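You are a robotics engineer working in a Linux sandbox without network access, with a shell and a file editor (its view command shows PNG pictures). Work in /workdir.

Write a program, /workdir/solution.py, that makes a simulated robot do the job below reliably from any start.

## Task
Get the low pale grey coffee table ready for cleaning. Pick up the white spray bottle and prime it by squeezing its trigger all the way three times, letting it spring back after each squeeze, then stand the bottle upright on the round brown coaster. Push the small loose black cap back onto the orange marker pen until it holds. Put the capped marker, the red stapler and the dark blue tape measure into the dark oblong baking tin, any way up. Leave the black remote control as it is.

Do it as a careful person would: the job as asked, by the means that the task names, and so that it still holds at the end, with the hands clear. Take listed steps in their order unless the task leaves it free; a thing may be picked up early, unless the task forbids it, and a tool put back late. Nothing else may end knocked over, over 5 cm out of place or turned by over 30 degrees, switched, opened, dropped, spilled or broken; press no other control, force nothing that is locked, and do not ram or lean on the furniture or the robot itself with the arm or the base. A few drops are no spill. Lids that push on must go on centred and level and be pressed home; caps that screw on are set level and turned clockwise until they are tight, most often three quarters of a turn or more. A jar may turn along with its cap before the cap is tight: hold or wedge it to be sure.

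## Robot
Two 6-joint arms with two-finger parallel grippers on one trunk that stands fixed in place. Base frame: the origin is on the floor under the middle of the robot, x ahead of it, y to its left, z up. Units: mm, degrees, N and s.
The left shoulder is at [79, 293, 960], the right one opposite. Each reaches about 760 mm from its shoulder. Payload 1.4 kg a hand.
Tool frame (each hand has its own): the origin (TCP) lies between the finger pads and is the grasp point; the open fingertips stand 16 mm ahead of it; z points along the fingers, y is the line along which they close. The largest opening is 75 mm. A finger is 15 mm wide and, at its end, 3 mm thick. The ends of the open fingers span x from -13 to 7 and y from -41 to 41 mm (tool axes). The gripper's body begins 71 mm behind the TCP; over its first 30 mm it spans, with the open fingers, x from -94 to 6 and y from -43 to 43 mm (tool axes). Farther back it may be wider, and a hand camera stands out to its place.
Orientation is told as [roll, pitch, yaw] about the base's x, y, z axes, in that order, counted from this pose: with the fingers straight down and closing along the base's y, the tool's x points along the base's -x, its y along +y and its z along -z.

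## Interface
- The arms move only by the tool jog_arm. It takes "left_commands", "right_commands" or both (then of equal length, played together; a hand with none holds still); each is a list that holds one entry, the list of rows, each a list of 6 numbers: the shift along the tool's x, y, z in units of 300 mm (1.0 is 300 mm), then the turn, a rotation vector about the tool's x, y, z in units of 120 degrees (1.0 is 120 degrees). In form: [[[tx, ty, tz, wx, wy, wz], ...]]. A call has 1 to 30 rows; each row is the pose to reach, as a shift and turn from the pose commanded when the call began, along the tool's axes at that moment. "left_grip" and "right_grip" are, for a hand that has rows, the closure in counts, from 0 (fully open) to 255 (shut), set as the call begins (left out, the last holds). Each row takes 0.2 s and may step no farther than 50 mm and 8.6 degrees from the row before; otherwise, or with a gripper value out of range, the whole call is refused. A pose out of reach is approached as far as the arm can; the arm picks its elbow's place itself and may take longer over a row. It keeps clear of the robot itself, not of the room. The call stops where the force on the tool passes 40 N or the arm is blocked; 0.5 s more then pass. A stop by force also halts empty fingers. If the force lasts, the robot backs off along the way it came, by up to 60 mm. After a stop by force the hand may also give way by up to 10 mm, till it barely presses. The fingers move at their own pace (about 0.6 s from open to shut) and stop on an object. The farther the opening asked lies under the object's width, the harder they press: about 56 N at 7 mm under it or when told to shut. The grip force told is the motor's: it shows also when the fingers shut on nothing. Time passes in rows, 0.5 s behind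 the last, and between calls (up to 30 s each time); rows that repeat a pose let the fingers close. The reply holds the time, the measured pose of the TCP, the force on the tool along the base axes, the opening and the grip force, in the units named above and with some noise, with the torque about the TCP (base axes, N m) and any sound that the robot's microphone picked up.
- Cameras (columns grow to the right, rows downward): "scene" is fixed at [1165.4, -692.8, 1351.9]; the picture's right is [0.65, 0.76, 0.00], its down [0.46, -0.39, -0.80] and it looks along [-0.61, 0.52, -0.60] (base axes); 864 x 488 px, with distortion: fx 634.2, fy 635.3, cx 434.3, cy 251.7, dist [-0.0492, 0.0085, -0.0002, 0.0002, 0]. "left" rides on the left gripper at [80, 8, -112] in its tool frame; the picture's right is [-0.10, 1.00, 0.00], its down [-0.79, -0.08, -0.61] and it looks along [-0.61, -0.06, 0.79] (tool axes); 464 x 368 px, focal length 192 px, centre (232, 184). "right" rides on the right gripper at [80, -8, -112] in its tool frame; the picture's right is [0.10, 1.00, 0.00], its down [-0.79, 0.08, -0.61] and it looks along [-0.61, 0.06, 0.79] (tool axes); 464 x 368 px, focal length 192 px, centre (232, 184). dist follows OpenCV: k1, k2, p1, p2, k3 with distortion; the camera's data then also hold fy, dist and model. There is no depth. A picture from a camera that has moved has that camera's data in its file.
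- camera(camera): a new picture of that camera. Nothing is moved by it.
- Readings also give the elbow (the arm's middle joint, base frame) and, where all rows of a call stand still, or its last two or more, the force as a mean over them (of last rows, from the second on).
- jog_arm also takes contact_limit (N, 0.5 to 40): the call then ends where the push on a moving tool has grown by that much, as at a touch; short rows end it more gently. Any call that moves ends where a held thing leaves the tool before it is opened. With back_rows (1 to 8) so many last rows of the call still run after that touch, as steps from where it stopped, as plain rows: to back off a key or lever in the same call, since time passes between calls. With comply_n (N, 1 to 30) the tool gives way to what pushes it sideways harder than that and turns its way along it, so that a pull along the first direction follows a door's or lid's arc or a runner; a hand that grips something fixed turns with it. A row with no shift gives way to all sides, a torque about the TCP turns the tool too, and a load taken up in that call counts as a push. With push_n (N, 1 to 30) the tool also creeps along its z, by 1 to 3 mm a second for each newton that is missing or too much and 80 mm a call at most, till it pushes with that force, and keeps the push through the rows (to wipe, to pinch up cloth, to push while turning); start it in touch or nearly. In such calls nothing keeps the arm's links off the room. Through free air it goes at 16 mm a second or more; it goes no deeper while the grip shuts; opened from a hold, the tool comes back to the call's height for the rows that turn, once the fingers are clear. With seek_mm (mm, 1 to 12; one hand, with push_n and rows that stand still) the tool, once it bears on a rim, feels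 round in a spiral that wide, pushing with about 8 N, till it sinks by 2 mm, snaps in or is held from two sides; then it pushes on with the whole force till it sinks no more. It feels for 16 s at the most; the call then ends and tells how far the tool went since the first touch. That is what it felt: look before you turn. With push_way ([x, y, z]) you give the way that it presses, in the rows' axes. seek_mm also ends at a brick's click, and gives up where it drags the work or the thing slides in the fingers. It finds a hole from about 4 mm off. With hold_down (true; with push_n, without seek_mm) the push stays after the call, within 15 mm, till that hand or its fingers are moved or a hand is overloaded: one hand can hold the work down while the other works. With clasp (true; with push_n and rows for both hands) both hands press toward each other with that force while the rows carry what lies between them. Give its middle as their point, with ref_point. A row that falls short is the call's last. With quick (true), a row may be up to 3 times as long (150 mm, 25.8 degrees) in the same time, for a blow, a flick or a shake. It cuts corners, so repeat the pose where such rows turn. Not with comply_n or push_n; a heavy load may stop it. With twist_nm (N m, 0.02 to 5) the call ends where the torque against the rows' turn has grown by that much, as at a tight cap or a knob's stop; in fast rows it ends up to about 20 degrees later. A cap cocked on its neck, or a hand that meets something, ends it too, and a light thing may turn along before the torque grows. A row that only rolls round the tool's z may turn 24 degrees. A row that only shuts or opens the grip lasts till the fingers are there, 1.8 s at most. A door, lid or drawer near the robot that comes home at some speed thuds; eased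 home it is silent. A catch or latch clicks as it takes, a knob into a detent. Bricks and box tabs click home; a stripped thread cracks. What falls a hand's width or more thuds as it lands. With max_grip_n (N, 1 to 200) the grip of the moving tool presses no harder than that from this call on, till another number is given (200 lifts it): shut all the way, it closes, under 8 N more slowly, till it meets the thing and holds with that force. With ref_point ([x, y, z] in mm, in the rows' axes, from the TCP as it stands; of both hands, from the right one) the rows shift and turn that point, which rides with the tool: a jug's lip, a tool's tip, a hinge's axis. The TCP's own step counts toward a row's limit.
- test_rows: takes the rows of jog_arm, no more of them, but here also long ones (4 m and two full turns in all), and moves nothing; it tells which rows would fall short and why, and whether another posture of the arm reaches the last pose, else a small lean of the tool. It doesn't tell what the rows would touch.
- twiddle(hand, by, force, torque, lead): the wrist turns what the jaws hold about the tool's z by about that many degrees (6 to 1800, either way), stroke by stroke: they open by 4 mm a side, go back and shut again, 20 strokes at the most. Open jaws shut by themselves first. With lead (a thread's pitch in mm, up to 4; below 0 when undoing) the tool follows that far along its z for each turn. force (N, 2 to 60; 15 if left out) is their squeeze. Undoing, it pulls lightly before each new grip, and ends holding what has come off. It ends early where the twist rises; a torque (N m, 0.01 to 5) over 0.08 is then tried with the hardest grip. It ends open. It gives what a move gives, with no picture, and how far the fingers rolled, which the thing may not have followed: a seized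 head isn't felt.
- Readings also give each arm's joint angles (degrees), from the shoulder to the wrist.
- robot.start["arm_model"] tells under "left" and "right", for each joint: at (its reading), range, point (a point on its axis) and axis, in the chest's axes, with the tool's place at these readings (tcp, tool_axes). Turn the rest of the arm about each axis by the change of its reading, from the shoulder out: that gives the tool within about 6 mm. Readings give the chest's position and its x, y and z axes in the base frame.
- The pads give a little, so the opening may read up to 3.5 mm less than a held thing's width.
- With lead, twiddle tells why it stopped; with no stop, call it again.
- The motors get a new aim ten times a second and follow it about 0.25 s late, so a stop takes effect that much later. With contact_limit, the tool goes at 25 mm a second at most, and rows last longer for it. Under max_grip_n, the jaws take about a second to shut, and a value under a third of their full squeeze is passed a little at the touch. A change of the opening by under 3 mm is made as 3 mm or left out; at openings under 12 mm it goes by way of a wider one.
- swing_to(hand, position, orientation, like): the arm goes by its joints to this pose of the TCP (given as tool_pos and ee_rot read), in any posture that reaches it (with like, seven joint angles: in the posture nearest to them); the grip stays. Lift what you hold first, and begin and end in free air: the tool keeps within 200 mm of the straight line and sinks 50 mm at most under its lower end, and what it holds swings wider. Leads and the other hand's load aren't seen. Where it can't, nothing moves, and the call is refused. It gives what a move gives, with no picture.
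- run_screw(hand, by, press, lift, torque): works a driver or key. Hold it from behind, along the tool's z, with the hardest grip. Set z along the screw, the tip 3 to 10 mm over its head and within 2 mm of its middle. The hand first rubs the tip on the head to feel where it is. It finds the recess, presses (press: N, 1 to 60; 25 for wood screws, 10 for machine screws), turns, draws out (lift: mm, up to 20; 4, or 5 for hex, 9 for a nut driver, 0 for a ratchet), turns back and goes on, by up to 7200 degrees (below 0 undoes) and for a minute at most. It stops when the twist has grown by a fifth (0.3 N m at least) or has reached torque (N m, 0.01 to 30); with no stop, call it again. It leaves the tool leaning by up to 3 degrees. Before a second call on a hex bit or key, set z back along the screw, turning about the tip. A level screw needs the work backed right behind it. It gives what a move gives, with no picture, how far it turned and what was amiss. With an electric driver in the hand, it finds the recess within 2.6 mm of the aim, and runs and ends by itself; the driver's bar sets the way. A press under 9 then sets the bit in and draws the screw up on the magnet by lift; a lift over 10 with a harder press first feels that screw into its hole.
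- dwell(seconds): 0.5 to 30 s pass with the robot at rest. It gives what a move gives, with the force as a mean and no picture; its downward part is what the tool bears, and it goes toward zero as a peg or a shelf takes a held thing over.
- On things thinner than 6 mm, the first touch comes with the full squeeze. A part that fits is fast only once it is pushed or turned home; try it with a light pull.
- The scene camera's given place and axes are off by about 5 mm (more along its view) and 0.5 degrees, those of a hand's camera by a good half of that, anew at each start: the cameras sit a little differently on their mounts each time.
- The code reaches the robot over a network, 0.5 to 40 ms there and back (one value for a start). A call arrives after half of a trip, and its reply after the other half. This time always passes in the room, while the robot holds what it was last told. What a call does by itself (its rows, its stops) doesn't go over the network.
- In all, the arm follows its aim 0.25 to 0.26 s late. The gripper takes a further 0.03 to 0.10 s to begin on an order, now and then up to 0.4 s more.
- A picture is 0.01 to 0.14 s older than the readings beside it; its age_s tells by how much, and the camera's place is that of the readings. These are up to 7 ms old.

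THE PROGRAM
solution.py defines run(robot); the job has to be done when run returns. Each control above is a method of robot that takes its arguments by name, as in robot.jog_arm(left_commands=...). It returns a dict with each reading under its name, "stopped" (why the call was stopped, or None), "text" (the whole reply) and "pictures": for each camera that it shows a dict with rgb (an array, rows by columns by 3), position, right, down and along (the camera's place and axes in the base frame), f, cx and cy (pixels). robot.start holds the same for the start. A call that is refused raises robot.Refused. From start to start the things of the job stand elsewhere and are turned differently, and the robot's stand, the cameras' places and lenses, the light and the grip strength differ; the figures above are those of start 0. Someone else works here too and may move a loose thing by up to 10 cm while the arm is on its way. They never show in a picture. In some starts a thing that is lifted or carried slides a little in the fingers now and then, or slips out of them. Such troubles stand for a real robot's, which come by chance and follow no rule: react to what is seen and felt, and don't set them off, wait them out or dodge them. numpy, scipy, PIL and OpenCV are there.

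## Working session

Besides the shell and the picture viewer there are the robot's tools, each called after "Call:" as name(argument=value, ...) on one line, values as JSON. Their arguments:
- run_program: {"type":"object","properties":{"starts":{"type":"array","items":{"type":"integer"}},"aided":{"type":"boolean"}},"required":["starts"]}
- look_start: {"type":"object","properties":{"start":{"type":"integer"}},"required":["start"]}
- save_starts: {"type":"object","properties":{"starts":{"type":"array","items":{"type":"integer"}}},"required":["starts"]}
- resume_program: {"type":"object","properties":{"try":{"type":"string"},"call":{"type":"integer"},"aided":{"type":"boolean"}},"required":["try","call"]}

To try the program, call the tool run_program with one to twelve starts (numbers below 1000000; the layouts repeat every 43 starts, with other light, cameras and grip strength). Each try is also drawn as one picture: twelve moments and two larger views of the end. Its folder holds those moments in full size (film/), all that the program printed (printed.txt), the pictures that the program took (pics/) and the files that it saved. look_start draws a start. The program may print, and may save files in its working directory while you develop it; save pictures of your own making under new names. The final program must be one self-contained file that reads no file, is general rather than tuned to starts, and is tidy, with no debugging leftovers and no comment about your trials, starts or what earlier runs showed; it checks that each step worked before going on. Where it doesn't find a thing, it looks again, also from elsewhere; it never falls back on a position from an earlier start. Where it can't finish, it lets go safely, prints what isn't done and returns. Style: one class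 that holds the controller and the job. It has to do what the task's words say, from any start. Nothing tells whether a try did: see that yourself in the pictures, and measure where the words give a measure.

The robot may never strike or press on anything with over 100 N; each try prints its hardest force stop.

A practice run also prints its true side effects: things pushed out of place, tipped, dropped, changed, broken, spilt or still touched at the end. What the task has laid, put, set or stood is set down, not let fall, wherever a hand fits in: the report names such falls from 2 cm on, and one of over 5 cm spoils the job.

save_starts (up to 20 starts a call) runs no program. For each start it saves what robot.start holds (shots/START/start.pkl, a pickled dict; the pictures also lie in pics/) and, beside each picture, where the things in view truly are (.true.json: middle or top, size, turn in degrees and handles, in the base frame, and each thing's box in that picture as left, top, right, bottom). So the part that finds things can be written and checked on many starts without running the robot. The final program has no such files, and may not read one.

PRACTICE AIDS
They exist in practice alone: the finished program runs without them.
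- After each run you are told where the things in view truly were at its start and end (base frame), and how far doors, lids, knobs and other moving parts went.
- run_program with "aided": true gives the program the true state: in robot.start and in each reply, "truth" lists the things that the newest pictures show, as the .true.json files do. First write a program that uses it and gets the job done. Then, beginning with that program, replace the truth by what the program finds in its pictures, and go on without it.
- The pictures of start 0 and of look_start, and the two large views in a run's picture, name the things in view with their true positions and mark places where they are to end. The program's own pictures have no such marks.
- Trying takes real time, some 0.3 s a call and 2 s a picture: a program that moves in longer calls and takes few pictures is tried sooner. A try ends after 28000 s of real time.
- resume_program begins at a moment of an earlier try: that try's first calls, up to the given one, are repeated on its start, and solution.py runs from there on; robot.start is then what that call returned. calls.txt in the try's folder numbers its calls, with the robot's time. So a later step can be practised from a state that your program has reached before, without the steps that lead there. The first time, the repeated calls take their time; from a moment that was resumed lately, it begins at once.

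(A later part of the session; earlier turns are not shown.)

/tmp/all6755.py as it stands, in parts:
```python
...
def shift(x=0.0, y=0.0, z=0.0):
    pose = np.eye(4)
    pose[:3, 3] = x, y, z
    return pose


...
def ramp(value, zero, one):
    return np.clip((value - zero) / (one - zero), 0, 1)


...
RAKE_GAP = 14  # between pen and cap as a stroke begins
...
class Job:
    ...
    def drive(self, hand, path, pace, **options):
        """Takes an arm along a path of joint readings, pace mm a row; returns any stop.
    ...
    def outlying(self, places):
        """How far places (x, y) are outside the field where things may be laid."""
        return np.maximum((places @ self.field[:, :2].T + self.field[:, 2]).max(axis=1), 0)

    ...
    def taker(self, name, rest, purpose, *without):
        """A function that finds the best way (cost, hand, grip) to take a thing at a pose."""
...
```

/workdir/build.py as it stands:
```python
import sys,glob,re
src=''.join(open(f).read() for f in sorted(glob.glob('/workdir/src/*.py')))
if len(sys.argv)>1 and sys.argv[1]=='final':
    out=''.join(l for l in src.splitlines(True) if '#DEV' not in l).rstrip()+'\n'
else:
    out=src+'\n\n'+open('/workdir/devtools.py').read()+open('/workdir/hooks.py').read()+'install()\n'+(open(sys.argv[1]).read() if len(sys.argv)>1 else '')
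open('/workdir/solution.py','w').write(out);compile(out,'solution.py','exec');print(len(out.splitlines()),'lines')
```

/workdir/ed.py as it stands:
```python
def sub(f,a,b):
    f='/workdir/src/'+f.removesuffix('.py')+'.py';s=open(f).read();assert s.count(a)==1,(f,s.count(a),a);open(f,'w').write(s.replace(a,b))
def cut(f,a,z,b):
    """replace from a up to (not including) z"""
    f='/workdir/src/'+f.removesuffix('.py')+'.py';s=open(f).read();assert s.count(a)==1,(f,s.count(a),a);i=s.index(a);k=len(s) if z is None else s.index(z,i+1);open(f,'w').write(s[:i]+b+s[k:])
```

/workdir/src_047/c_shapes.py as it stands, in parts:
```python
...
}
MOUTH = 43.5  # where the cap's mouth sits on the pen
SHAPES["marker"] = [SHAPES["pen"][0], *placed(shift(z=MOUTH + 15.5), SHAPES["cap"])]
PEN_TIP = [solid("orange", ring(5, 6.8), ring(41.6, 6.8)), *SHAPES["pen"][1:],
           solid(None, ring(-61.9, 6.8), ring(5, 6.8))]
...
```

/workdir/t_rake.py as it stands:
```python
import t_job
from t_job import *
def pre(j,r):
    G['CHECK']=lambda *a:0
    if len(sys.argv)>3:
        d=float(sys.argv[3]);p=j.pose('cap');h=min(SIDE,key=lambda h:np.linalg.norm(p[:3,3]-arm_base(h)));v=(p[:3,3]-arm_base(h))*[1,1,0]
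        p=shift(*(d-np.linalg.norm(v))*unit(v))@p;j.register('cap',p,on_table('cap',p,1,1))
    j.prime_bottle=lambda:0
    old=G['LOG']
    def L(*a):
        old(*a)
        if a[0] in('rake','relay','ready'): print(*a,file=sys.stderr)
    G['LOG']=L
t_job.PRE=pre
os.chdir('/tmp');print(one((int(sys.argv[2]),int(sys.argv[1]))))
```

View /workdir/v/o1.jpg

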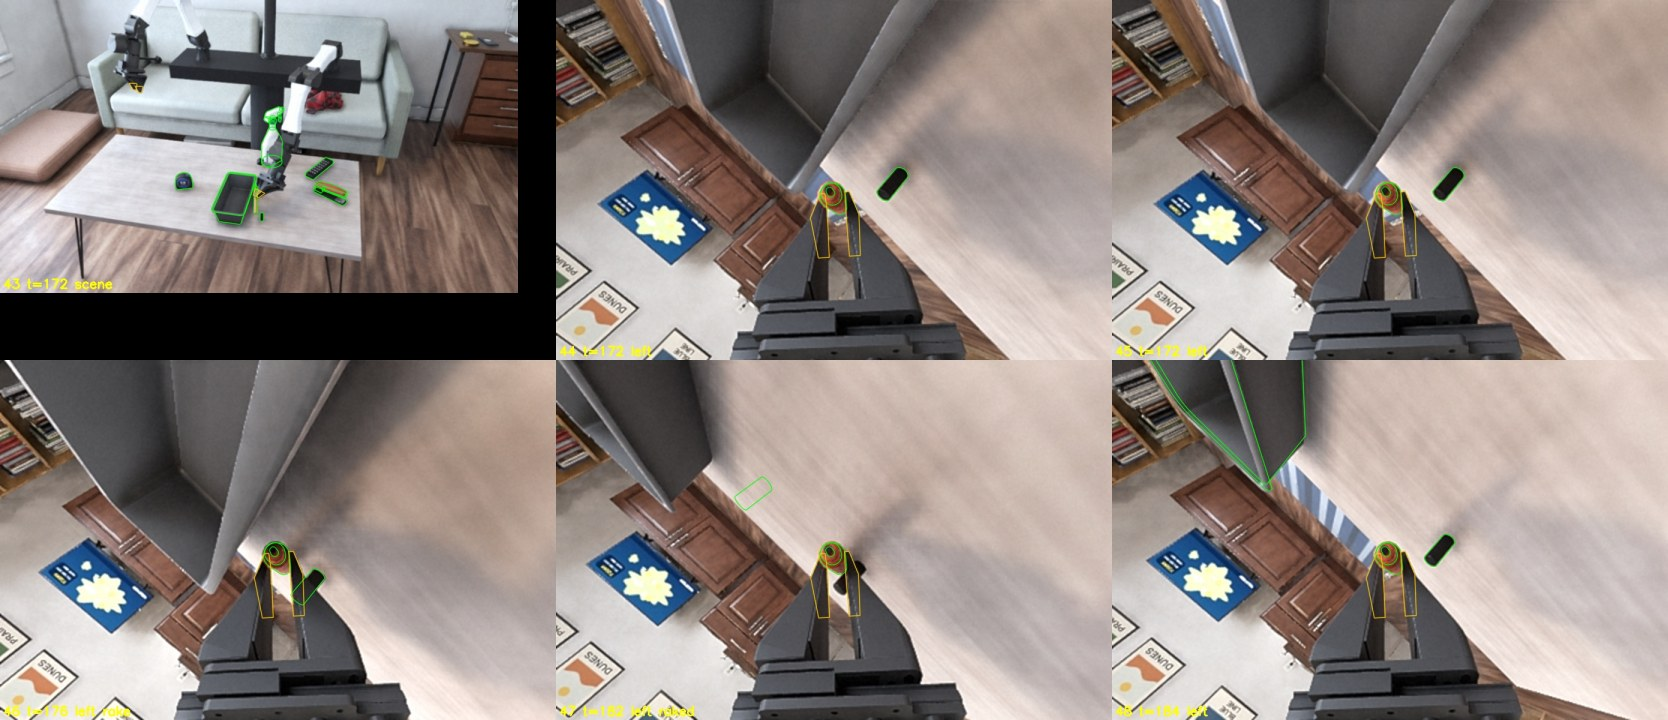

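View /workdir/v/o.jpg

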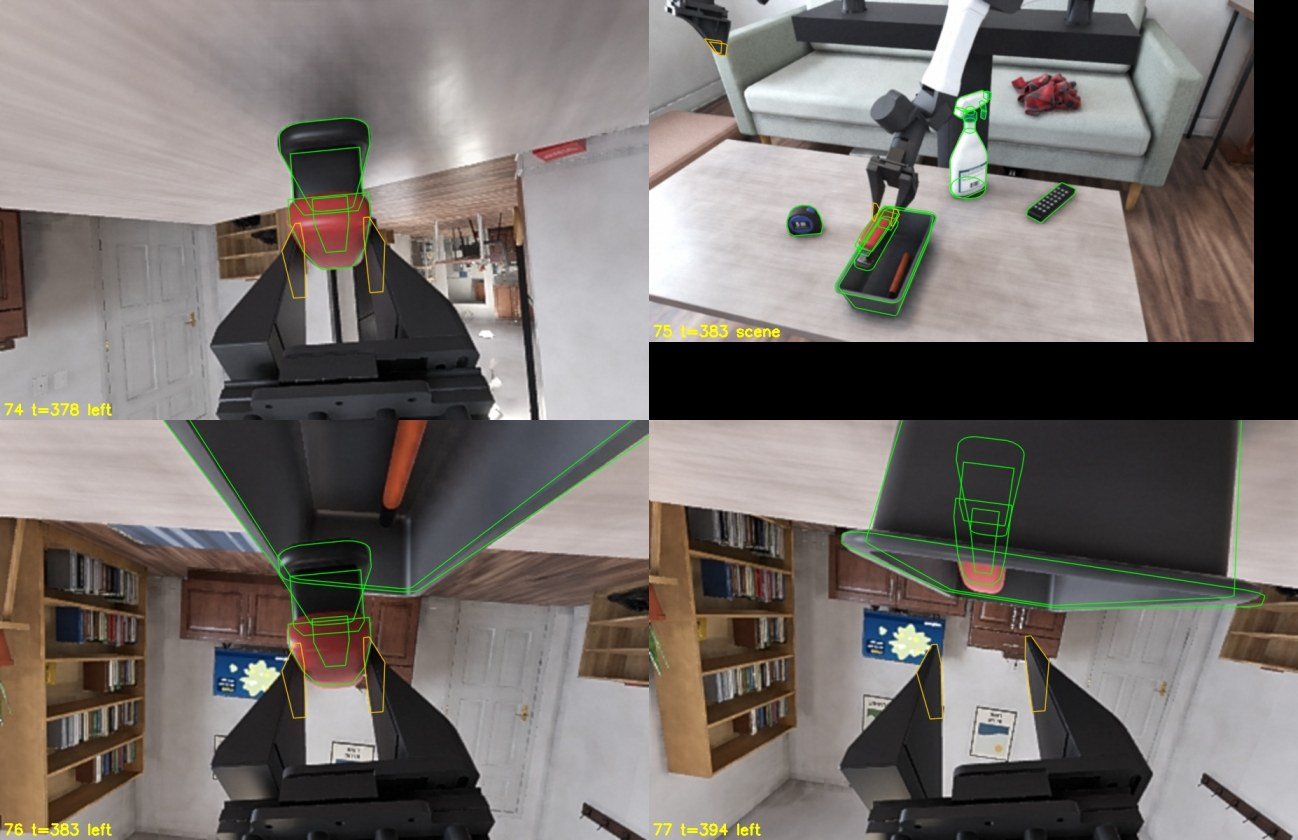

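```bash
cd /workdir && grep STOP runs/049_start118/log.txt; grep -h "STOP" runs/03[689]_*/log.txt runs/04*/log.txt | cut -c1-260; python - <<'E'
import json,numpy as np
np.set_printoptions(precision=1,suppress=True,linewidth=170)
for l in open('/workdir/runs/049_start118/drive.txt'):
    d=json.loads(l)
    if 380<d[-1]<396: print(d[-1],d[0],d[1],*[np.array(x) for x in d[3:6]])
for s in (32,75,161):
  for l in open(f'/workdir/runs/049_start{s}/drive.txt'):
    d=json.loads(l)
    if d[1] and d[3][1]>115: print(s,d[-1],d[0],d[1],*[np.array(x) for x in d[3:6]])
E
awk '$1>228 && $1<410' runs/049_start32/log.txt | grep -v "match\|glide\|nib" | cut -c1-170
```

```text
 389.3 STOP out of reach ['left hand out of reach, approached as far as the arm can: row 9 (row 9: joint 2 at its end (1 is at the shoulder); short by 4.0 mm and 0.0 degrees)']
 145.8 STOP stopped in row 9 (left hand): the held thing left the tool; the commanded pose is now the measured one []
 402.1 STOP stopped in row 7 (right hand): the held thing left the tool; the commanded pose is now the measured one []
 260.6 STOP stopped in row 7 (right hand): the held thing left the tool; the commanded pose is now the measured one []
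  86.5 STOP stopped in row 4 (right hand): the held thing left the tool; the commanded pose is now the measured one []
 105.5 STOP stopped in row 17 (right hand): the held thing left the tool; the commanded pose is now the measured one []
 401.0 STOP stopped in row 9 (right hand): the force on the tool passed its limit at 40 N (the readings are from after the stop); the commanded pose is now the measured one []
 555.9 STOP stopped in row 9 (left hand): the held thing left the tool; the commanded pose is now the measured one []
 389.3 STOP out of reach ['left hand out of reach, approached as far as the arm can: row 9 (row 9: joint 2 at its end (1 is at the shoulder); short by 4.0 mm and 0.0 degrees)']
 388.6 STOP stopped in row 8 (right hand): the held thing left the tool; the commanded pose is now the measured one []
383.2 left stapler [-39.3  90.7  64.3 -30.5 -29.4 -34.3] [-39.3  90.2  63.2 -33.1 -29.4 -34.4] [-39.4  90.2  64.9 -30.6 -29.6 -34.7]
385.8 left stapler [-39.8 107.   46.1 -31.5 -31.1 -33.4] [-39.8 106.8  44.6 -33.7 -31.5 -33.2] [-39.6 106.4  46.7 -32.  -30.4 -33.3]
386.9 left stapler [-39.8 107.   46.1 -31.5 -31.1 -33.4] [-39.9 107.2  44.3 -33.4 -32.  -33.7] [-39.7 107.3  45.5 -31.7 -30.9 -33.4]
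394.2 left None [-44.7  93.6  74.  -49.4 -35.7 -36.2] [-44.8  92.8  74.3 -49.6 -36.  -36.4] [-44.6  94.8  74.4 -51.9 -36.1 -36.1]
75 398.5 left stapler [-37.7 116.4  37.2 -36.6 -25.4 -38.6] [-38.1 116.4  35.9 -38.8 -26.3 -39. ] [-37.7 115.9  37.1 -37.4 -25.8 -38.7]
 228.5 width 12.2 14 50.4
 230.7 PIC 45 left
 230.7 mating plan 5.97 (0.607062858013658, array([ -4.44,  57.84,  89.72,  44.75, -43.62,  72.38]), array([-47.76,  51.82, 125.9 , -65.91, -20.68, -98.97]))
 239.6 PIC 46 scene
 239.6 PIC 47 right
 244.4 pivot cap 0 (11.933020809253795, 89.99999999999999)
 244.4 PIC 48 scene
 244.4 PIC 49 left
 244.4 CHECKPOINT faced call 209
 244.4 PIC 50 scene
 244.4 PIC 51 right
 244.4 tip (0.53, 0.96, 0.3, array([-0.1, -1.1,  0. , -1. ,  1. , -0. ]))
 244.4 PIC 52 left
 244.4 line up False 6.1 59.4
 247.4 PIC 53 scene
 247.4 PIC 54 right
 247.4 tip (0.4, 1.0, 0.4, array([ 0.3, -1.8,  0. , -0.2,  0.5, -0.2]))
 247.4 PIC 55 left
 247.4 line up False 1.1 38.5
 249.2 PIC 56 scene
 249.2 PIC 57 right
 249.2 tip (0.34, 1.0, 0.5, array([ 0.7, -1.3,  0. , -1.2, -1.4,  0.4]))
 249.2 PIC 58 left
 249.2 line up False 8.3 45.3
 249.2 TROUBLE the pen doesn't show in front of the cap [('cap_pen', 2377), ('line_up', 2287)]
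 251.1 PIC 59 scene
 251.1 relay cap 2.45
 259.0 PIC 60 scene
 259.0 PIC 61 left
 262.6 lay cap left off [ 0.24 -0.71 -0.47 -2.97 -1.32  3.11]
 267.0 PIC 62 left
 267.0 ready cap 0.22
 267.0 ready cap 0.22
 272.0 PIC 63 left
 273.9 PIC 64 left
 277.3 take cap left off [ 0.06 -0.31  0.13 -2.37  0.01 -0.62] grip [ 21. 159.  -4.   0.   0.  10.]
 278.6 width 13.8 14 50.1
 280.6 PIC 65 left
 280.6 mating plan 4.91 (-0.0, array([ 28.14,  87.71,  62.46,  27.44, -51.68, 100.76]), array([  1.61,  73.84, 136.49, -68.36,  44.57, -94.59]))
 287.7 seek right remote 0.63 (array([273., 300., 452.]), 59)
 287.7 PIC 66 scene
 287.7 PIC 67 right
 293.5 PIC 68 scene
 293.5 PIC 69 left
 293.5 CHECKPOINT faced call 267
 293.5 PIC 70 scene
 293.5 PIC 71 right
 293.5 tip (0.9, 1.0, 0.9, array([-0.4,  0.6,  0. , -2.8,  2.6,  0. ]))
 293.5 PIC 72 left
 293.5 line up True 8.6 60.1
 296.4 PIC 73 scene
 296.4 seek right remote 0.62 (array([273., 300., 452.]), 59)
 296.4 PIC 74 right
 296.4 tip (0.92, 1.0, 0.6, array([-0.3,  0. ,  0. , -2. ,  2.1, -0.1]))
 296.4 PIC 75 left
 296.4 line up True 0.8 37.4
 298.4 PIC 76 scene
 298.4 seek right remote 0.66 (array([273., 301., 452.]), 59)
 298.4 PIC 77 right
 298.4 tip (0.96, 1.0, 0.4, array([-0.6, -0.5,  0. , -1.3,  1.7, -0. ]))
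 298.4 PIC 78 left
 298.4 line up True 0.5 26.7
 300.4 slide [ 0.4 19.7]
 301.7 slide [ 1.  14.9]
 303.3 slide [ 1.4 13.4]
 304.6 seat 0 [ 1.4 12.1]
 309.2 seat 1 [ 5.2 -5.4]
 311.8 push 6 [ 5.2 -7.8]
 314.3 push 9 [ 5.7 -8.7]
 316.9 push 12 [  4.8 -10.1]
 319.4 push 15 [  6.2 -11. ]
 322.0 push 18 [  5.3 -12.4]
 324.6 push 21 [  5.6 -14.4]
 327.1 push 24 [  9.5 -21.6]
 333.4 PIC 79 scene
 333.4 PIC 80 right
 333.4 tip (0.99, 1.0, 0.2, array([ 0.3,  0.2,  0. , -1.1,  1.3,  0.2]))
 333.4 PIC 81 left
 333.4 line up True 8.6 36.4
 335.4 PIC 82 scene
 335.4 PIC 83 right
 335.4 tip (0.98, 1.0, 0.1, array([ 0.1,  0.1,  0. , -0.3,  0.5,  0.3]))
 335.4 PIC 84 left
 335.4 line up True 1.5 35.4
 337.4 PIC 85 scene
 337.4 seek right remote 0.69 (array([272., 303., 452.]), 59)
 337.4 PIC 86 right
 337.4 tip (0.98, 1.0, 0.3, array([-0.1, -0.2,  0. , -1.3,  1.7,  0.1]))
 337.4 PIC 87 left
 337.4 line up True 3.2 27.8
 339.0 PIC 88 scene
 339.0 seek right remote 0.68 (array([272., 303., 452.]), 59)
 339.0 PIC 89 right
 339.0 tip (0.95, 1.0, 0.3, array([-0.3, -0.3,  0. , -1.2,  1.6,  0.1]))
 339.0 PIC 90 left
 339.0 line up True 1.6 25.1
 340.9 PIC 91 scene
 340.9 seek right remote 0.68 (array([272., 303., 452.]), 59)
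 340.9 PIC 92 right
 340.9 tip (0.96, 1.0, 0.5, array([-0.2, -0.4,  0. , -1.6,  2.1, -0.1]))
 340.9 PIC 93 left
 340.9 line up True 1.5 24.3
 342.9 slide [ 0.4 18.4]
 344.7 slide [ 0.6 12.2]
 346.2 slide [1.4 5.5]
 347.8 seat 0 [ 3.4 -0.2]
 350.3 push 6 [ 2.8 -6.9]
 352.9 push 9 [ 2.3 -8.1]
 355.4 push 12 [ 2.1 -9.3]
 358.0 push 15 [  2.4 -11.2]
 360.6 push 18 [  1.8 -12. ]
 363.1 push 21 [  2.  -13.7]
 365.7 push 24 [  3.4 -14.1]
 368.2 push 27 [  5.5 -22.3]
 374.6 PIC 94 scene
 374.6 PIC 95 right
 374.6 tip (0.93, 1.0, 0.2, array([-0.3, -0. ,  0. , -1. ,  1.1,  0.2]))
 374.6 PIC 96 left
 374.6 line up True 7.2 34.6
 376.6 PIC 97 scene
 376.6 PIC 98 right
 376.6 tip (0.95, 1.0, 0.2, array([-0.1, -0.4,  0. , -0.8,  1.2,  0.1]))
 376.6 PIC 99 left
 376.6 line up True 1.0 35.3
 378.6 PIC 100 scene
 378.6 seek right remote 0.72 (array([272., 300., 452.]), 59)
 378.6 PIC 101 right
 378.6 tip (1.0, 1.0, 0.2, array([ 0.2, -0.3,  0. , -0.9,  1.5,  0.1]))
 378.6 PIC 102 left
 378.6 line up True 3.0 28.7
 380.5 PIC 103 scene
 380.5 seek right remote 0.74 (array([273., 300., 452.]), 59)
 380.5 PIC 104 right
 380.5 tip (0.96, 1.0, 0.1, array([-0. , -0. ,  0. , -0.9,  1.2,  0.1]))
 380.5 PIC 105 left
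 380.5 line up True 2.9 24.6
 382.5 PIC 106 scene
 382.5 PIC 107 right
 382.5 tip (0.95, 0.96, 0.1, array([ 0.1, -0. ,  0. , -0.8,  1.2,  0.2]))
 382.5 PIC 108 left
 382.5 line up True 0.4 23.8
 384.5 slide [ 1.3 18.8]
 386.1 slide [ 1.2 12.9]
 387.6 slide [1.4 6.1]
 388.9 seat 0 [ 0.7 -2.5]
 391.5 push 6 [ 0.3 -5.3]
 394.1 push 9 [ 0.9 -7.1]
 396.8 push 12 [ 0.5 -8.5]
 396.8 SOUND heard: snap
 399.4 push 15 [  2.  -10.7]
 403.1 pull -1.9 [1.9 0. ]
 407.6 PIC 109 left
 407.6 CHECKPOINT putmarker call 393
 407.6 corners [[6.7, 3.4, inf], [7.4, 3.1, inf], [inf, 4.1, 9.3], [9.4, 5.8, 9.3]]
 407.6 relay marker 11.78
```

```bash
cd /workdir && python - <<'E'
import glob,re,numpy as np
for f in sorted(glob.glob('/workdir/runs/0[234]*/log.txt')):
    L=open(f).read().splitlines()
    for i,l in enumerate(L):
        if ' take cap' in l and 'grip [' in l:
            g=np.array(l.split('grip [')[1].strip(']').split(),float)
            if np.hypot(*g[3:5])>5.5: print(f[14:26],l,[m[:70] for m in L[i+1:i+60] if 'width' in m or 'TROUBLE' in m or ' lay ' in m][:3])
E
sed -n 1,75p src/i_cap.py
```

```text
026_start13/  846.4 take cap left off [0.35 0.08 0.   1.1  0.04 1.74] grip [ 33. 124. -16.  -6.   4.  15.] [' 847.5 width 13.6 14 50.0', ' 858.4 lay cap left off [-0.21  2.03  1.06 -2.32  0.29 -2.19]']
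026_start3/l  178.8 take cap left off [-0.19  0.35 -0.    4.34 -1.59 -1.28] grip [ 50. 120. -24.  -7.   7.  17.] [' 179.9 width 13.0 14 50.9', ' 192.2 lay cap left off [-0.36 -0.91  0.26 -0.37  1.22  0.96]']
027_start3/l  196.8 take cap left off [ 0.04  0.39 -0.12  0.95 -0.76  0.16] grip [ 33. 124. -16.  -6.   4.  15.] [' 197.9 width 13.5 14 50.9', ' 211.0 lay cap left off [ 0.08 -1.    0.19 -3.    0.84  3.38]']
030_start3/l  191.9 take cap left off [ 0.36 -0.22 -0.05  0.44 -1.29 -0.92] grip [ 33. 124. -16.  -6.   4.  15.] [' 193.0 width 13.5 14 51.5', ' 203.8 lay cap left off [-0.03 -0.53  0.12 -1.39 -0.87  2.51]']
031_start3/l  194.9 take cap left off [-0.16  0.02 -0.01  0.79 -1.52 -0.43] grip [ 33. 124. -16.  -6.   4.  15.] [' 196.2 width 13.5 14 51.1', ' 207.3 lay cap left off [-0.11 -0.51  0.04  0.2   0.78  1.8 ]']
036_start56/  228.7 take cap left off [ 0.11  0.15 -0.05  0.22 -0.31  1.52] grip [ 33. 124. -16.  -6.   4.  15.] [' 229.9 width 13.9 14 50.5', ' 244.7 lay cap left off [-0.17 -0.67 -0.03 -2.77 -0.64  3.79]']
038_start46/  211.6 take cap left off [-0.08 -0.13  0.11 -0.74 -0.4  -0.18] grip [ 33. 124. -16.  -6.   4.  15.] [' 212.8 width 13.8 14 50.9', ' 225.2 lay cap left off [-0.16 -0.71  0.05 -1.17  1.19  3.29]']
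039_start89/  187.1 take cap left off [ 0.17 -0.14 -0.05  0.36  1.06  1.19] grip [ 33. 124. -16.  -6.   4.  15.] [' 188.4 width 13.8 14 51.0', ' 197.7 lay cap left off [-0.13 -0.8  -0.2  -0.94  0.54  2.86]']
039_start99/  267.9 take cap left off [ 0.11  0.36 -0.05  1.55 -0.64  0.4 ] grip [ 33. 124. -16.  -6.   4.  15.] [' 269.1 width 13.0 14 49.8', ' 281.9 lay cap left off [ 0.25 -0.38  0.   -1.71 -0.93  2.31]']
    # The pen: one hand holds its butt, the other the cap, and they meet in the air.

    def raker(self):
        """A function that finds the best stroke for the pen to draw the cap nearer
        with: the cost, the pen's first pose, and the way that it goes."""
        cap, obstacles = self.pose("cap"), self.obstacles("pen", "cap", *SIDE)
        taker, strokes = self.taker("cap", self.rest("cap"), any_grip, "pen"), []

        def ending(there):
            """A place where the cap can be taken is best; one that is nearer will do."""
            gain, room = farness(cap) - farness(there), gap(self.solids("cap", there), obstacles)
            if gain < 8 or room < 15:
                return np.inf
            return min(taker(there, 10)[0], 12 if room > 35 else np.inf) + 3 * ramp(gain, 55, 8)

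        for yaw, side in itertools.product(range(0, 360, 10), (1, -1)):
            frame = shift(*cap[:2, 3], TABLE) @ turn(Z, yaw)
            way = side * frame[:3, 1]
            cost, run = min((ending(shift(*run * way) @ cap), run) for run in range(30, 121, 22))
            if cost < np.inf:
                start = shift(*-(RAKE_GAP + 14) * way) @ frame
                strokes += [(cost, start @ pose, (RAKE_GAP + run) * way) for pose in RAKES]
        if not strokes:
            raise RuntimeError("no way to get hold of the cap")
        costs, starts, ways = map(np.array, zip(*strokes))

        def best(hand, grip, most):
            def judge(start, way):
                load = self.solids("pen", inverse(grip.pose))
                return sum(self.crowding(hand, shift(*share * way) @ start @ grip.pose,
                                         grip.width, obstacles, load, 45) for share in (0, 0.5, 1))

            totals = costs + self.reach(hand, starts @ grip.pose)
            options = itertools.compress(zip(totals, starts, ways), totals < np.inf)
            return cheapest(options, judge, 3 * most, most // 5 + 1)

        return best

    def rake_cap(self):
        """Draws a cap that is beyond the fingers' reach nearer, by one stroke with the pen."""
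        raker, planned = self.raker(), self.pose("cap")
        if not any(raker(hand, grip, 5)[0] < np.inf
                   for hand in SIDE for grip in grips("pen", 0) if grip.cost < 1):
            raise RuntimeError("no way to get hold of the cap")
        hand = self.fetch("pen", lambda *way: raker(*way)[0])
        cost, start, way = raker(hand, self.hold(hand), 60)
        LOG('rake', hand, round(cost,2), cost < np.inf and (to_twist(start), way, self.readings_for(hand, start @ self.hold(hand).pose)))  #DEV
        if cost == np.inf:
            self.put_aside(hand)
            raise RuntimeError("the pen sits badly in the fingers")

        def tool(offset):
            offset = offset + (self.pose("cap") - planned)[:3, 3]
            return shift(*offset) @ start @ self.hold(hand).pose

        self.make_way(OTHER[hand], self.solve(hand, tool(0 * Z)))
        self.move(hand, tool(45 * Z))
        self.check_load(hand)
        self.loosen("cap")
        self.confirm(hand, "cap")
        self.glide(hand, tool(15 * Z), 8, 3)
        self.line(hand, tool(0 * Z), 5)
        SHOW(self, self.picture(hand), "rake")  #DEV
        self.things["cap"].handled = True
        self.line(hand, tool(way), 6)
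        SHOW(self, self.picture(hand), "raked")  #DEV
        pose = shift(*way - RAKE_GAP * unit(way)) @ self.pose("cap")
        self.register("cap", pose, on_table("cap", pose, 12, 6))
        self.glide(hand, shift(*45 * Z - 12 * unit(way)) @ self.tool(hand), 8)
        if "cap" not in self.look(hand):
            self.look("scene")
        self.put_aside(hand)
        self.locate("cap")

    def fetch_pen_and_cap(self):
```

```bash
cd /workdir && python - <<'E'
from ed import *
sub('i_cap','''            return min(taker(there, 10)[0], 12 if room > 35 else np.inf) + 3 * ramp(gain, 55, 8)
''','''            cost = min(taker(there, 10)[0], 12 if room > 35 else np.inf)
            return cost + 3 * ramp(gain, 55, 8) + self.outlying(there[None, :2, 3])[0] / 60
''')
sub('i_cap','shift(*-(RAKE_GAP + 14) * way)','shift(*-(RAKE_GAP + THICKNESS) * way)')
sub('c_shapes','''MOUTH = 43.5  # where the cap's mouth sits on the pen
''','''MOUTH = 43.5  # where the cap's mouth sits on the pen
THICKNESS = 14  # of pen and cap
''')
E
grep -n "THICKNESS" src/* | head; (OMP_NUM_THREADS=1 timeout 180 python t_rake.py 3 32 630 > /tmp/a1 2>&1 & OMP_NUM_THREADS=1 timeout 180 python t_rake.py 4 32 638 > /tmp/a2 2>&1; wait; grep "rake\|bot[LR]" /tmp/a1 /tmp/a2); python build.py; cp -r src src_050
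```

```text
src/c_shapes.py:105:THICKNESS = 14  # of pen and cap
src/i_cap.py:22:                start = shift(*-(RAKE_GAP + THICKNESS) * way) @ frame
/tmp/a1:rake left 4.02 (array([  77.92,  -24.57, -107.45,  623.37,   64.02,  484.44]), array([-22.92, 129.99,   0.  ]), array([-11.43, 112.83,  35.16, -12.9 ,  12.28, -57.58]))
/tmp/a1:  File "/workdir/t_rake.py", line 15, in <module>
/tmp/a1:    return self.rake_cap()
/tmp/a1:  File "/tmp/all7258.py", line 2120, in rake_cap
/tmp/a1:    SHOW(self, self.picture(hand), "rake")  #DEV
/tmp/a2:rake left 4.13 (array([  77.92,  -24.57, -107.45,  630.95,   61.46,  484.44]), array([-22.92, 129.99,   0.  ]), array([-13.95, 111.73,  41.41, -20.72,   8.14, -54.69]))
/tmp/a2:  File "/workdir/t_rake.py", line 15, in <module>
/tmp/a2:    return self.rake_cap()
/tmp/a2:  File "/tmp/all7259.py", line 2120, in rake_cap
/tmp/a2:    SHOW(self, self.picture(hand), "rake")  #DEV
2619 lines
```

Call:
run_program(starts=[73,74,76,77,78,79,80,81,82,83,84,204])

```text
start 73: the program ran to its end; ended at 399 s after 338 calls; force stops 0; side effects: none; picture: runs/050_start73/film.png
truly, at the start (base frame, mm): spray bottle middle [620.0, 46.0, 587.0], turned -89.0 degrees; spray bottle trigger middle [620.0, 83.0, 677.0], turned to -0.0 degrees (shut 0.0, open 20.0); coaster middle [614.0, -105.0, 455.0], turned 49.0 degrees; marker pen middle [471.0, -101.0, 459.0], turned 107.0 degrees; loaf tin middle [411.0, 147.0, 487.0], turned 93.0 degrees; stapler middle [315.0, -226.0, 468.0], turned -25.0 degrees; tape measure middle [534.0, 169.0, 485.0], turned -173.0 degrees; stapler arm middle [316.0, -227.0, 493.0], turned to -0.0 degrees (shut 0.0, open 9.0); marker cap middle [354.0, -50.0, 467.0], turned 0.0 degrees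; coffee table middle [539.0, 200.0, 225.0], turned 0.0 degrees
truly, at the end (base frame, mm): spray bottle middle [615.0, -103.0, 593.0], turned 148.0 degrees; spray bottle trigger middle [646.0, -123.0, 683.0], turned to -0.0 degrees (shut 0.0, open 20.0); coaster middle [614.0, -105.0, 455.0], turned 49.0 degrees; marker pen middle [390.0, 162.0, 463.0], turned 3.0 degrees; loaf tin middle [411.0, 147.0, 487.0], turned 92.0 degrees; stapler middle [422.0, 167.0, 472.0], turned 93.0 degrees; tape measure middle [414.0, 63.0, 489.0], turned -178.0 degrees
truly, parts that move: spray bottle trigger turns from 0 (shut) to 20 (open) degrees: -0 at the start, -0 to 20 on the way, -0 at the end; stapler arm turns from 0 (shut) to 9 (open) degrees: -0 at the start, -0 to -0 on the way, -0 at the end
Mishaps: the bottle was not where it had been; the hand has no room
The job is done.

start 74: the program ran to its end; ended at 344 s after 288 calls; force stops 0; side effects: none; picture: runs/050_start74/film.png
truly, at the start (base frame, mm): spray bottle middle [504.0, 474.0, 587.0], turned 124.0 degrees; spray bottle trigger middle [524.0, 443.0, 677.0], turned to -0.0 degrees (shut 0.0, open 20.0); coaster middle [662.0, 321.0, 455.0], turned -150.0 degrees; marker pen middle [516.0, 172.0, 459.0], turned 153.0 degrees; loaf tin middle [363.0, 275.0, 487.0], turned -143.0 degrees; stapler middle [497.0, -62.0, 468.0], turned 176.0 degrees; tape measure middle [350.0, 474.0, 485.0], turned -97.0 degrees; marker cap middle [397.0, 126.0, 467.0], turned 45.0 degrees; coffee table middle [351.0, 433.0, 225.0], turned 45.0 degrees; stapler arm middle [496.0, -61.0, 493.0], turned to -0.0 degrees (shut 0.0, open 9.0)
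truly, at the end (base frame, mm): spray bottle middle [664.0, 321.0, 593.0], turned 165.0 degrees; spray bottle trigger middle [700.0, 311.0, 683.0], turned to -0.0 degrees (shut 0.0, open 20.0); coaster middle [662.0, 321.0, 455.0], turned -150.0 degrees; marker pen middle [363.0, 248.0, 463.0], turned -53.0 degrees; loaf tin middle [364.0, 275.0, 487.0], turned -143.0 degrees; stapler middle [338.0, 269.0, 472.0], turned -143.0 degrees; tape measure middle [428.0, 319.0, 489.0], turned 127.0 degrees; stapler arm middle [337.0, 269.0, 497.0], turned to -0.0 degrees (shut 0.0, open 9.0); coffee table middle [351.0, 433.0, 225.0], turned 45.0 degrees
truly, parts that move: spray bottle trigger turns from 0 (shut) to 20 (open) degrees: -0 at the start, -0 to 20 on the way, -0 at the end; stapler arm turns from 0 (shut) to 9 (open) degrees: -0 at the start, -0 to 0.4 on the way, -0 at the end
The job is done.

start 76: the program ran to its end; ended at 330 s after 295 calls; force stops 0; side effects: none; picture: runs/050_start76/film.png
truly, at the start (base frame, mm): spray bottle middle [537.0, 22.0, 587.0], turned -115.0 degrees; spray bottle trigger middle [552.0, 56.0, 677.0], turned to -0.0 degrees (shut 0.0, open 20.0); coaster middle [604.0, -177.0, 455.0], turned 34.0 degrees; marker pen middle [437.0, -188.0, 459.0], turned 107.0 degrees; loaf tin middle [341.0, -1.0, 487.0], turned -5.0 degrees; stapler middle [373.0, -379.0, 468.0], turned 57.0 degrees; tape measure middle [434.0, 262.0, 485.0], turned 109.0 degrees; stapler arm middle [374.0, -378.0, 493.0], turned to -0.0 degrees (shut 0.0, open 9.0); marker cap middle [320.0, -137.0, 467.0], turned 0.0 degrees; remote control middle [695.0, -337.0, 461.0], turned 60.0 degrees; coffee table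 middle [505.0, 113.0, 225.0], turned 0.0 degrees
truly, at the end (base frame, mm): spray bottle middle [610.0, -178.0, 593.0], turned 180.0 degrees; spray bottle trigger middle [647.0, -178.0, 683.0], turned to -0.0 degrees (shut 0.0, open 20.0); coaster middle [604.0, -177.0, 455.0], turned 34.0 degrees; marker pen middle [314.0, 20.0, 463.0], turned -96.0 degrees; loaf tin middle [341.0, -1.0, 487.0], turned -5.0 degrees; stapler middle [315.0, -13.0, 472.0], turned -6.0 degrees; tape measure middle [421.0, -17.0, 489.0], turned 85.0 degrees
truly, parts that move: spray bottle trigger turns from 0 (shut) to 20 (open) degrees: -0 at the start, -0 to 20 on the way, -0 at the end; stapler arm turns from 0 (shut) to 9 (open) degrees: -0 at the start, -0 to -0 on the way, -0 at the end
The job is done.

start 77: the program ran to its end; ended at 381 s after 326 calls; force stops 0; side effects: none; picture: runs/050_start77/film.png
truly, at the start (base frame, mm): spray bottle middle [605.0, 98.0, 587.0], turned -98.0 degrees; spray bottle trigger middle [610.0, 135.0, 677.0], turned to -0.0 degrees (shut 0.0, open 20.0); coaster middle [602.0, -52.0, 455.0], turned 91.0 degrees; marker pen middle [362.0, -101.0, 459.0], turned 107.0 degrees; loaf tin middle [275.0, 111.0, 487.0], turned -1.0 degrees; stapler middle [377.0, -235.0, 468.0], turned 11.0 degrees; tape measure middle [301.0, 234.0, 485.0], turned 100.0 degrees; stapler arm middle [378.0, -235.0, 493.0], turned to -0.0 degrees (shut 0.0, open 9.0); marker cap middle [245.0, -50.0, 467.0], turned 0.0 degrees; coffee table middle [430.0, 200.0, 225.0], turned 0.0 degrees; remote control middle [620.0, -250.0, 461.0], turned 60.0 degrees
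truly, at the end (base frame, mm): spray bottle middle [605.0, -57.0, 593.0], turned -42.0 degrees; spray bottle trigger middle [578.0, -32.0, 683.0], turned to -0.0 degrees (shut 0.0, open 20.0); coaster middle [602.0, -52.0, 455.0], turned 91.0 degrees; marker pen middle [247.0, 132.0, 463.0], turned -92.0 degrees; loaf tin middle [275.0, 110.0, 487.0], turned -1.0 degrees; stapler middle [244.0, 98.0, 472.0], turned -2.0 degrees; tape measure middle [354.0, 102.0, 489.0], turned 89.0 degrees
truly, parts that move: spray bottle trigger turns from 0 (shut) to 20 (open) degrees: -0 at the start, -0 to 20 on the way, -0 at the end; stapler arm turns from 0 (shut) to 9 (open) degrees: -0 at the start, -0 to -0 on the way, -0 at the end
Mishaps: the pen has been moved
The job is done.

start 78: the program ran to its end; ended at 314 s after 280 calls; force stops 0; side effects: none; picture: runs/050_start78/film.png
truly, at the start (base frame, mm): spray bottle middle [543.0, 90.0, 587.0], turned -111.0 degrees; spray bottle trigger middle [556.0, 125.0, 677.0], turned to -0.0 degrees (shut 0.0, open 20.0); coaster middle [663.0, 17.0, 455.0], turned -10.0 degrees; marker pen middle [437.0, -67.0, 459.0], turned 107.0 degrees; loaf tin middle [326.0, 148.0, 487.0], turned 77.0 degrees; stapler middle [446.0, -295.0, 468.0], turned 175.0 degrees; tape measure middle [500.0, 226.0, 485.0], turned -81.0 degrees; coffee table middle [505.0, 234.0, 225.0], turned 0.0 degrees; marker cap middle [320.0, -16.0, 467.0], turned 0.0 degrees; stapler arm middle [445.0, -295.0, 493.0], turned to -0.0 degrees (shut 0.0, open 9.0)
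truly, at the end (base frame, mm): spray bottle middle [665.0, 23.0, 593.0], turned -162.0 degrees; spray bottle trigger middle [700.0, 34.0, 683.0], turned to -0.0 degrees (shut 0.0, open 20.0); coaster middle [663.0, 17.0, 455.0], turned -10.0 degrees; marker pen middle [305.0, 123.0, 463.0], turned 166.0 degrees; loaf tin middle [327.0, 148.0, 487.0], turned 77.0 degrees; stapler middle [340.0, 126.0, 472.0], turned -103.0 degrees; tape measure middle [352.0, 218.0, 489.0], turned -12.0 degrees
truly, parts that move: spray bottle trigger turns from 0 (shut) to 20 (open) degrees: -0 at the start, -0 to 20 on the way, -0 at the end; stapler arm turns from 0 (shut) to 9 (open) degrees: -0 at the start, -0 to 0.6 on the way, -0 at the end
The job is done.

start 79: the program ran to its end; ended at 356 s after 298 calls; force stops 0; side effects: none; picture: runs/050_start79/film.png
truly, at the start (base frame, mm): spray bottle middle [678.0, 100.0, 587.0], turned 72.0 degrees; spray bottle trigger middle [667.0, 65.0, 677.0], turned to -0.0 degrees (shut 0.0, open 20.0); coaster middle [677.0, -112.0, 455.0], turned 177.0 degrees; marker pen middle [456.0, -151.0, 459.0], turned 108.0 degrees; loaf tin middle [399.0, 20.0, 487.0], turned 0.0 degrees; stapler middle [519.0, -392.0, 468.0], turned 119.0 degrees; tape measure middle [522.0, 132.0, 485.0], turned 146.0 degrees; coffee table middle [524.0, 150.0, 225.0], turned 0.0 degrees; marker cap middle [339.0, -100.0, 467.0], turned 0.0 degrees; stapler arm middle [518.0, -391.0, 493.0], turned to -0.0 degrees (shut 0.0, open 9.0)
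truly, at the end (base frame, mm): spray bottle middle [681.0, -107.0, 593.0], turned 12.0 degrees; spray bottle trigger middle [645.0, -114.0, 683.0], turned to -0.0 degrees (shut 0.0, open 20.0); coaster middle [677.0, -112.0, 455.0], turned 177.0 degrees; loaf tin middle [402.0, 21.0, 487.0], turned -1.0 degrees; stapler middle [378.0, 7.0, 472.0], turned 180.0 degrees; tape measure middle [482.0, 14.0, 489.0], turned 91.0 degrees
truly, parts that move: spray bottle trigger turns from 0 (shut) to 20 (open) degrees: -0 at the start, -0 to 20 on the way, -0 at the end; stapler arm turns from 0 (shut) to 9 (open) degrees: -0 at the start, -0 to -0 on the way, -0 at the end
The job is done.

start 80: the program ran to its end; ended at 391 s after 369 calls; force stops 0; side effects: none; picture: runs/050_start80/film.png
truly, at the start (base frame, mm): spray bottle middle [626.0, 196.0, 587.0], turned -8.0 degrees; spray bottle trigger middle [589.0, 202.0, 677.0], turned to -0.0 degrees (shut 0.0, open 20.0); coaster middle [612.0, -50.0, 455.0], turned -118.0 degrees; marker pen middle [387.0, -69.0, 459.0], turned 107.0 degrees; loaf tin middle [361.0, 115.0, 487.0], turned -178.0 degrees; stapler middle [276.0, -272.0, 468.0], turned 164.0 degrees; tape measure middle [248.0, 266.0, 485.0], turned 122.0 degrees; stapler arm middle [275.0, -272.0, 493.0], turned to -0.0 degrees (shut 0.0, open 9.0); marker cap middle [270.0, -18.0, 467.0], turned 0.0 degrees; remote control middle [645.0, -218.0, 461.0], turned 60.0 degrees
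truly, at the end (base frame, mm): spray bottle middle [617.0, -55.0, 593.0], turned -36.0 degrees; spray bottle trigger middle [587.0, -34.0, 683.0], turned to -0.0 degrees (shut 0.0, open 20.0); coaster middle [612.0, -50.0, 455.0], turned -118.0 degrees; marker pen middle [332.0, 137.0, 463.0], turned -88.0 degrees; loaf tin middle [361.0, 113.0, 487.0], turned -178.0 degrees; stapler middle [338.0, 93.0, 472.0], turned -178.0 degrees; tape measure middle [443.0, 110.0, 489.0], turned 92.0 degrees
truly, parts that move: spray bottle trigger turns from 0 (shut) to 20 (open) degrees: -0 at the start, -0 to 20 on the way, -0 at the end; stapler arm turns from 0 (shut) to 9 (open) degrees: -0 at the start, -0 to -0 on the way, -0 at the end
Mishaps: the arm can't follow its path
The job is done.

start 81: the program ran to its end; ended at 462 s after 398 calls; force stops 0; side effects: none; picture: runs/050_start81/film.png
truly, at the start (base frame, mm): spray bottle middle [631.0, 115.0, 587.0], turned 7.0 degrees; spray bottle trigger middle [594.0, 110.0, 677.0], turned to -0.0 degrees (shut 0.0, open 20.0); coaster middle [642.0, -25.0, 455.0], turned -131.0 degrees; marker pen middle [437.0, -21.0, 459.0], turned 108.0 degrees; loaf tin middle [401.0, 142.0, 487.0], turned -178.0 degrees; stapler middle [465.0, -279.0, 468.0], turned -67.0 degrees; tape measure middle [485.0, 282.0, 485.0], turned -173.0 degrees; marker cap middle [320.0, 30.0, 467.0], turned 0.0 degrees; coffee table middle [505.0, 280.0, 225.0], turned 0.0 degrees; stapler arm middle [466.0, -280.0, 493.0], turned to -0.0 degrees (shut 0.0, open 9.0)
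truly, at the end (base frame, mm): spray bottle middle [651.0, -27.0, 593.0], turned -23.0 degrees; spray bottle trigger middle [617.0, -13.0, 683.0], turned to -0.0 degrees (shut 0.0, open 20.0); coaster middle [642.0, -25.0, 455.0], turned -131.0 degrees; marker pen middle [386.0, 161.0, 463.0], turned -86.0 degrees; loaf tin middle [403.0, 145.0, 487.0], turned -176.0 degrees; stapler middle [381.0, 131.0, 472.0], turned 4.0 degrees; tape measure middle [483.0, 148.0, 489.0], turned 94.0 degrees
truly, parts that move: spray bottle trigger turns from 0 (shut) to 20 (open) degrees: -0 at the start, -0 to 20 on the way, -0 at the end; stapler arm turns from 0 (shut) to 9 (open) degrees: -0 at the start, -0 to -0 on the way, -0 at the end
Mishaps: a pose is out of reach; the pen has been moved
The job is done.

start 82: the program ran to its end; ended at 369 s after 317 calls; force stops 0; side effects: none; picture: runs/050_start82/film.png
truly, at the start (base frame, mm): spray bottle middle [611.0, 169.0, 587.0], turned 0.0 degrees; spray bottle trigger middle [574.0, 169.0, 677.0], turned to -0.0 degrees (shut 0.0, open 20.0); coaster middle [687.0, 26.0, 455.0], turned 30.0 degrees; marker pen middle [597.0, -111.0, 459.0], turned 152.0 degrees; loaf tin middle [348.0, -16.0, 487.0], turned -161.0 degrees; stapler middle [518.0, -262.0, 468.0], turned 39.0 degrees; tape measure middle [285.0, 206.0, 485.0], turned 124.0 degrees; stapler arm middle [519.0, -261.0, 493.0], turned to -0.0 degrees (shut 0.0, open 9.0); marker cap middle [479.0, -158.0, 467.0], turned 45.0 degrees
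truly, at the end (base frame, mm): spray bottle middle [685.0, 18.0, 593.0], turned -7.0 degrees; spray bottle trigger middle [649.0, 22.0, 683.0], turned to -0.0 degrees (shut 0.0, open 20.0); coaster middle [687.0, 26.0, 455.0], turned 30.0 degrees; marker pen middle [339.0, -36.0, 463.0], turned -73.0 degrees; loaf tin middle [348.0, -16.0, 487.0], turned -161.0 degrees; stapler middle [323.0, -9.0, 472.0], turned 21.0 degrees; tape measure middle [428.0, 5.0, 489.0], turned 110.0 degrees
truly, parts that move: spray bottle trigger turns from 0 (shut) to 20 (open) degrees: -0 at the start, -0 to 20 on the way, -0 at the end; stapler arm turns from 0 (shut) to 9 (open) degrees: -0 at the start, -0 to -0 on the way, -0 at the end
The job is done.

start 83: the program ran to its end; ended at 320 s after 282 calls; force stops 0; side effects: none; picture: runs/050_start83/film.png
truly, at the start (base frame, mm): spray bottle middle [592.0, 131.0, 587.0], turned 64.0 degrees; spray bottle trigger middle [576.0, 98.0, 677.0], turned to -0.0 degrees (shut 0.0, open 20.0); coaster middle [554.0, -10.0, 455.0], turned 103.0 degrees; marker pen middle [437.0, -171.0, 459.0], turned 107.0 degrees; loaf tin middle [309.0, 27.0, 487.0], turned 174.0 degrees; stapler middle [269.0, -288.0, 468.0], turned 2.0 degrees; tape measure middle [460.0, 221.0, 485.0], turned -81.0 degrees; marker cap middle [320.0, -120.0, 467.0], turned 0.0 degrees; stapler arm middle [270.0, -288.0, 493.0], turned to -0.0 degrees (shut 0.0, open 9.0)
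truly, at the end (base frame, mm): spray bottle middle [553.0, 4.0, 593.0], turned 69.0 degrees; spray bottle trigger middle [540.0, -30.0, 683.0], turned to -0.0 degrees (shut 0.0, open 20.0); coaster middle [554.0, -10.0, 455.0], turned 103.0 degrees; marker pen middle [279.0, 13.0, 463.0], turned 84.0 degrees; loaf tin middle [309.0, 27.0, 487.0], turned 174.0 degrees; stapler middle [289.0, 45.0, 472.0], turned -4.0 degrees; tape measure middle [389.0, 13.0, 489.0], turned -95.0 degrees
truly, parts that move: spray bottle trigger turns from 0 (shut) to 20 (open) degrees: -0 at the start, -0 to 20 on the way, -0 at the end; stapler arm turns from 0 (shut) to 9 (open) degrees: -0 at the start, -0 to -0 on the way, -0 at the end
The job is done.

start 84: the program ran to its end; ended at 357 s after 299 calls; force stops 0; side effects: none; picture: runs/050_start84/film.png
truly, at the start (base frame, mm): spray bottle middle [597.0, 18.0, 587.0], turned 64.0 degrees; spray bottle trigger middle [581.0, -15.0, 677.0], turned to -0.0 degrees (shut 0.0, open 20.0); coaster middle [560.0, -127.0, 455.0], turned -179.0 degrees; marker pen middle [412.0, -101.0, 459.0], turned 107.0 degrees; loaf tin middle [303.0, 111.0, 487.0], turned -1.0 degrees; stapler middle [296.0, -253.0, 468.0], turned 44.0 degrees; tape measure middle [405.0, 275.0, 485.0], turned 2.0 degrees; stapler arm middle [297.0, -252.0, 493.0], turned to -0.0 degrees (shut 0.0, open 9.0); marker cap middle [295.0, -50.0, 467.0], turned 0.0 degrees; coffee table middle [480.0, 200.0, 225.0], turned 0.0 degrees
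truly, at the end (base frame, mm): spray bottle middle [563.0, -125.0, 593.0], turned -6.0 degrees; spray bottle trigger middle [527.0, -121.0, 683.0], turned to -0.0 degrees (shut 0.0, open 20.0); coaster middle [560.0, -127.0, 455.0], turned -179.0 degrees; marker pen middle [276.0, 83.0, 463.0], turned 89.0 degrees; loaf tin middle [303.0, 111.0, 487.0], turned -1.0 degrees; stapler middle [274.0, 128.0, 472.0], turned 1.0 degrees; tape measure middle [383.0, 105.0, 489.0], turned -90.0 degrees
truly, parts that move: spray bottle trigger turns from 0 (shut) to 20 (open) degrees: -0 at the start, -0 to 20 on the way, -0 at the end; stapler arm turns from 0 (shut) to 9 (open) degrees: -0 at the start, -0 to -0 on the way, -0 at the end
The job is done.

start 204: the program ran to its end; ended at 475 s after 391 calls; force stops 0; side effects: none; picture: runs/050_start204/film.png
truly, at the start (base frame, mm): spray bottle middle [379.0, -64.0, 587.0], turned 115.0 degrees; spray bottle trigger middle [394.0, -98.0, 677.0], turned to -0.0 degrees (shut 0.0, open 20.0); coaster middle [258.0, 73.0, 455.0], turned -70.0 degrees; marker pen middle [535.0, 151.0, 459.0], turned -72.0 degrees; loaf tin middle [592.0, -20.0, 487.0], turned 180.0 degrees; stapler middle [459.0, 355.0, 468.0], turned -119.0 degrees; tape measure middle [520.0, -269.0, 485.0], turned 110.0 degrees; coffee table middle [467.0, -150.0, 225.0], turned 180.0 degrees; stapler arm middle [459.0, 354.0, 493.0], turned to -0.0 degrees (shut 0.0, open 9.0); remote control middle [277.0, 300.0, 461.0], turned -120.0 degrees
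truly, at the end (base frame, mm): spray bottle middle [259.0, 72.0, 593.0], turned -52.0 degrees; spray bottle trigger middle [237.0, 101.0, 683.0], turned to -0.0 degrees (shut 0.0, open 20.0); coaster middle [258.0, 73.0, 455.0], turned -70.0 degrees; marker pen middle [615.0, 0.0, 463.0], turned 93.0 degrees; loaf tin middle [592.0, -20.0, 487.0], turned 180.0 degrees; stapler middle [621.0, -44.0, 472.0], turned 179.0 degrees; tape measure middle [523.0, -9.0, 489.0], turned -90.0 degrees; remote control middle [277.0, 300.0, 461.0], turned -120.0 degrees
truly, parts that move: spray bottle trigger turns from 0 (shut) to 20 (open) degrees: -0 at the start, -0 to 20 on the way, -0 at the end; stapler arm turns from 0 (shut) to 9 (open) degrees: -0 at the start, -0 to -0 on the way, -0 at the end
Mishaps: the arm can't follow its path; the fingers didn't get round the cap; the hand has no room
The job is done.
```

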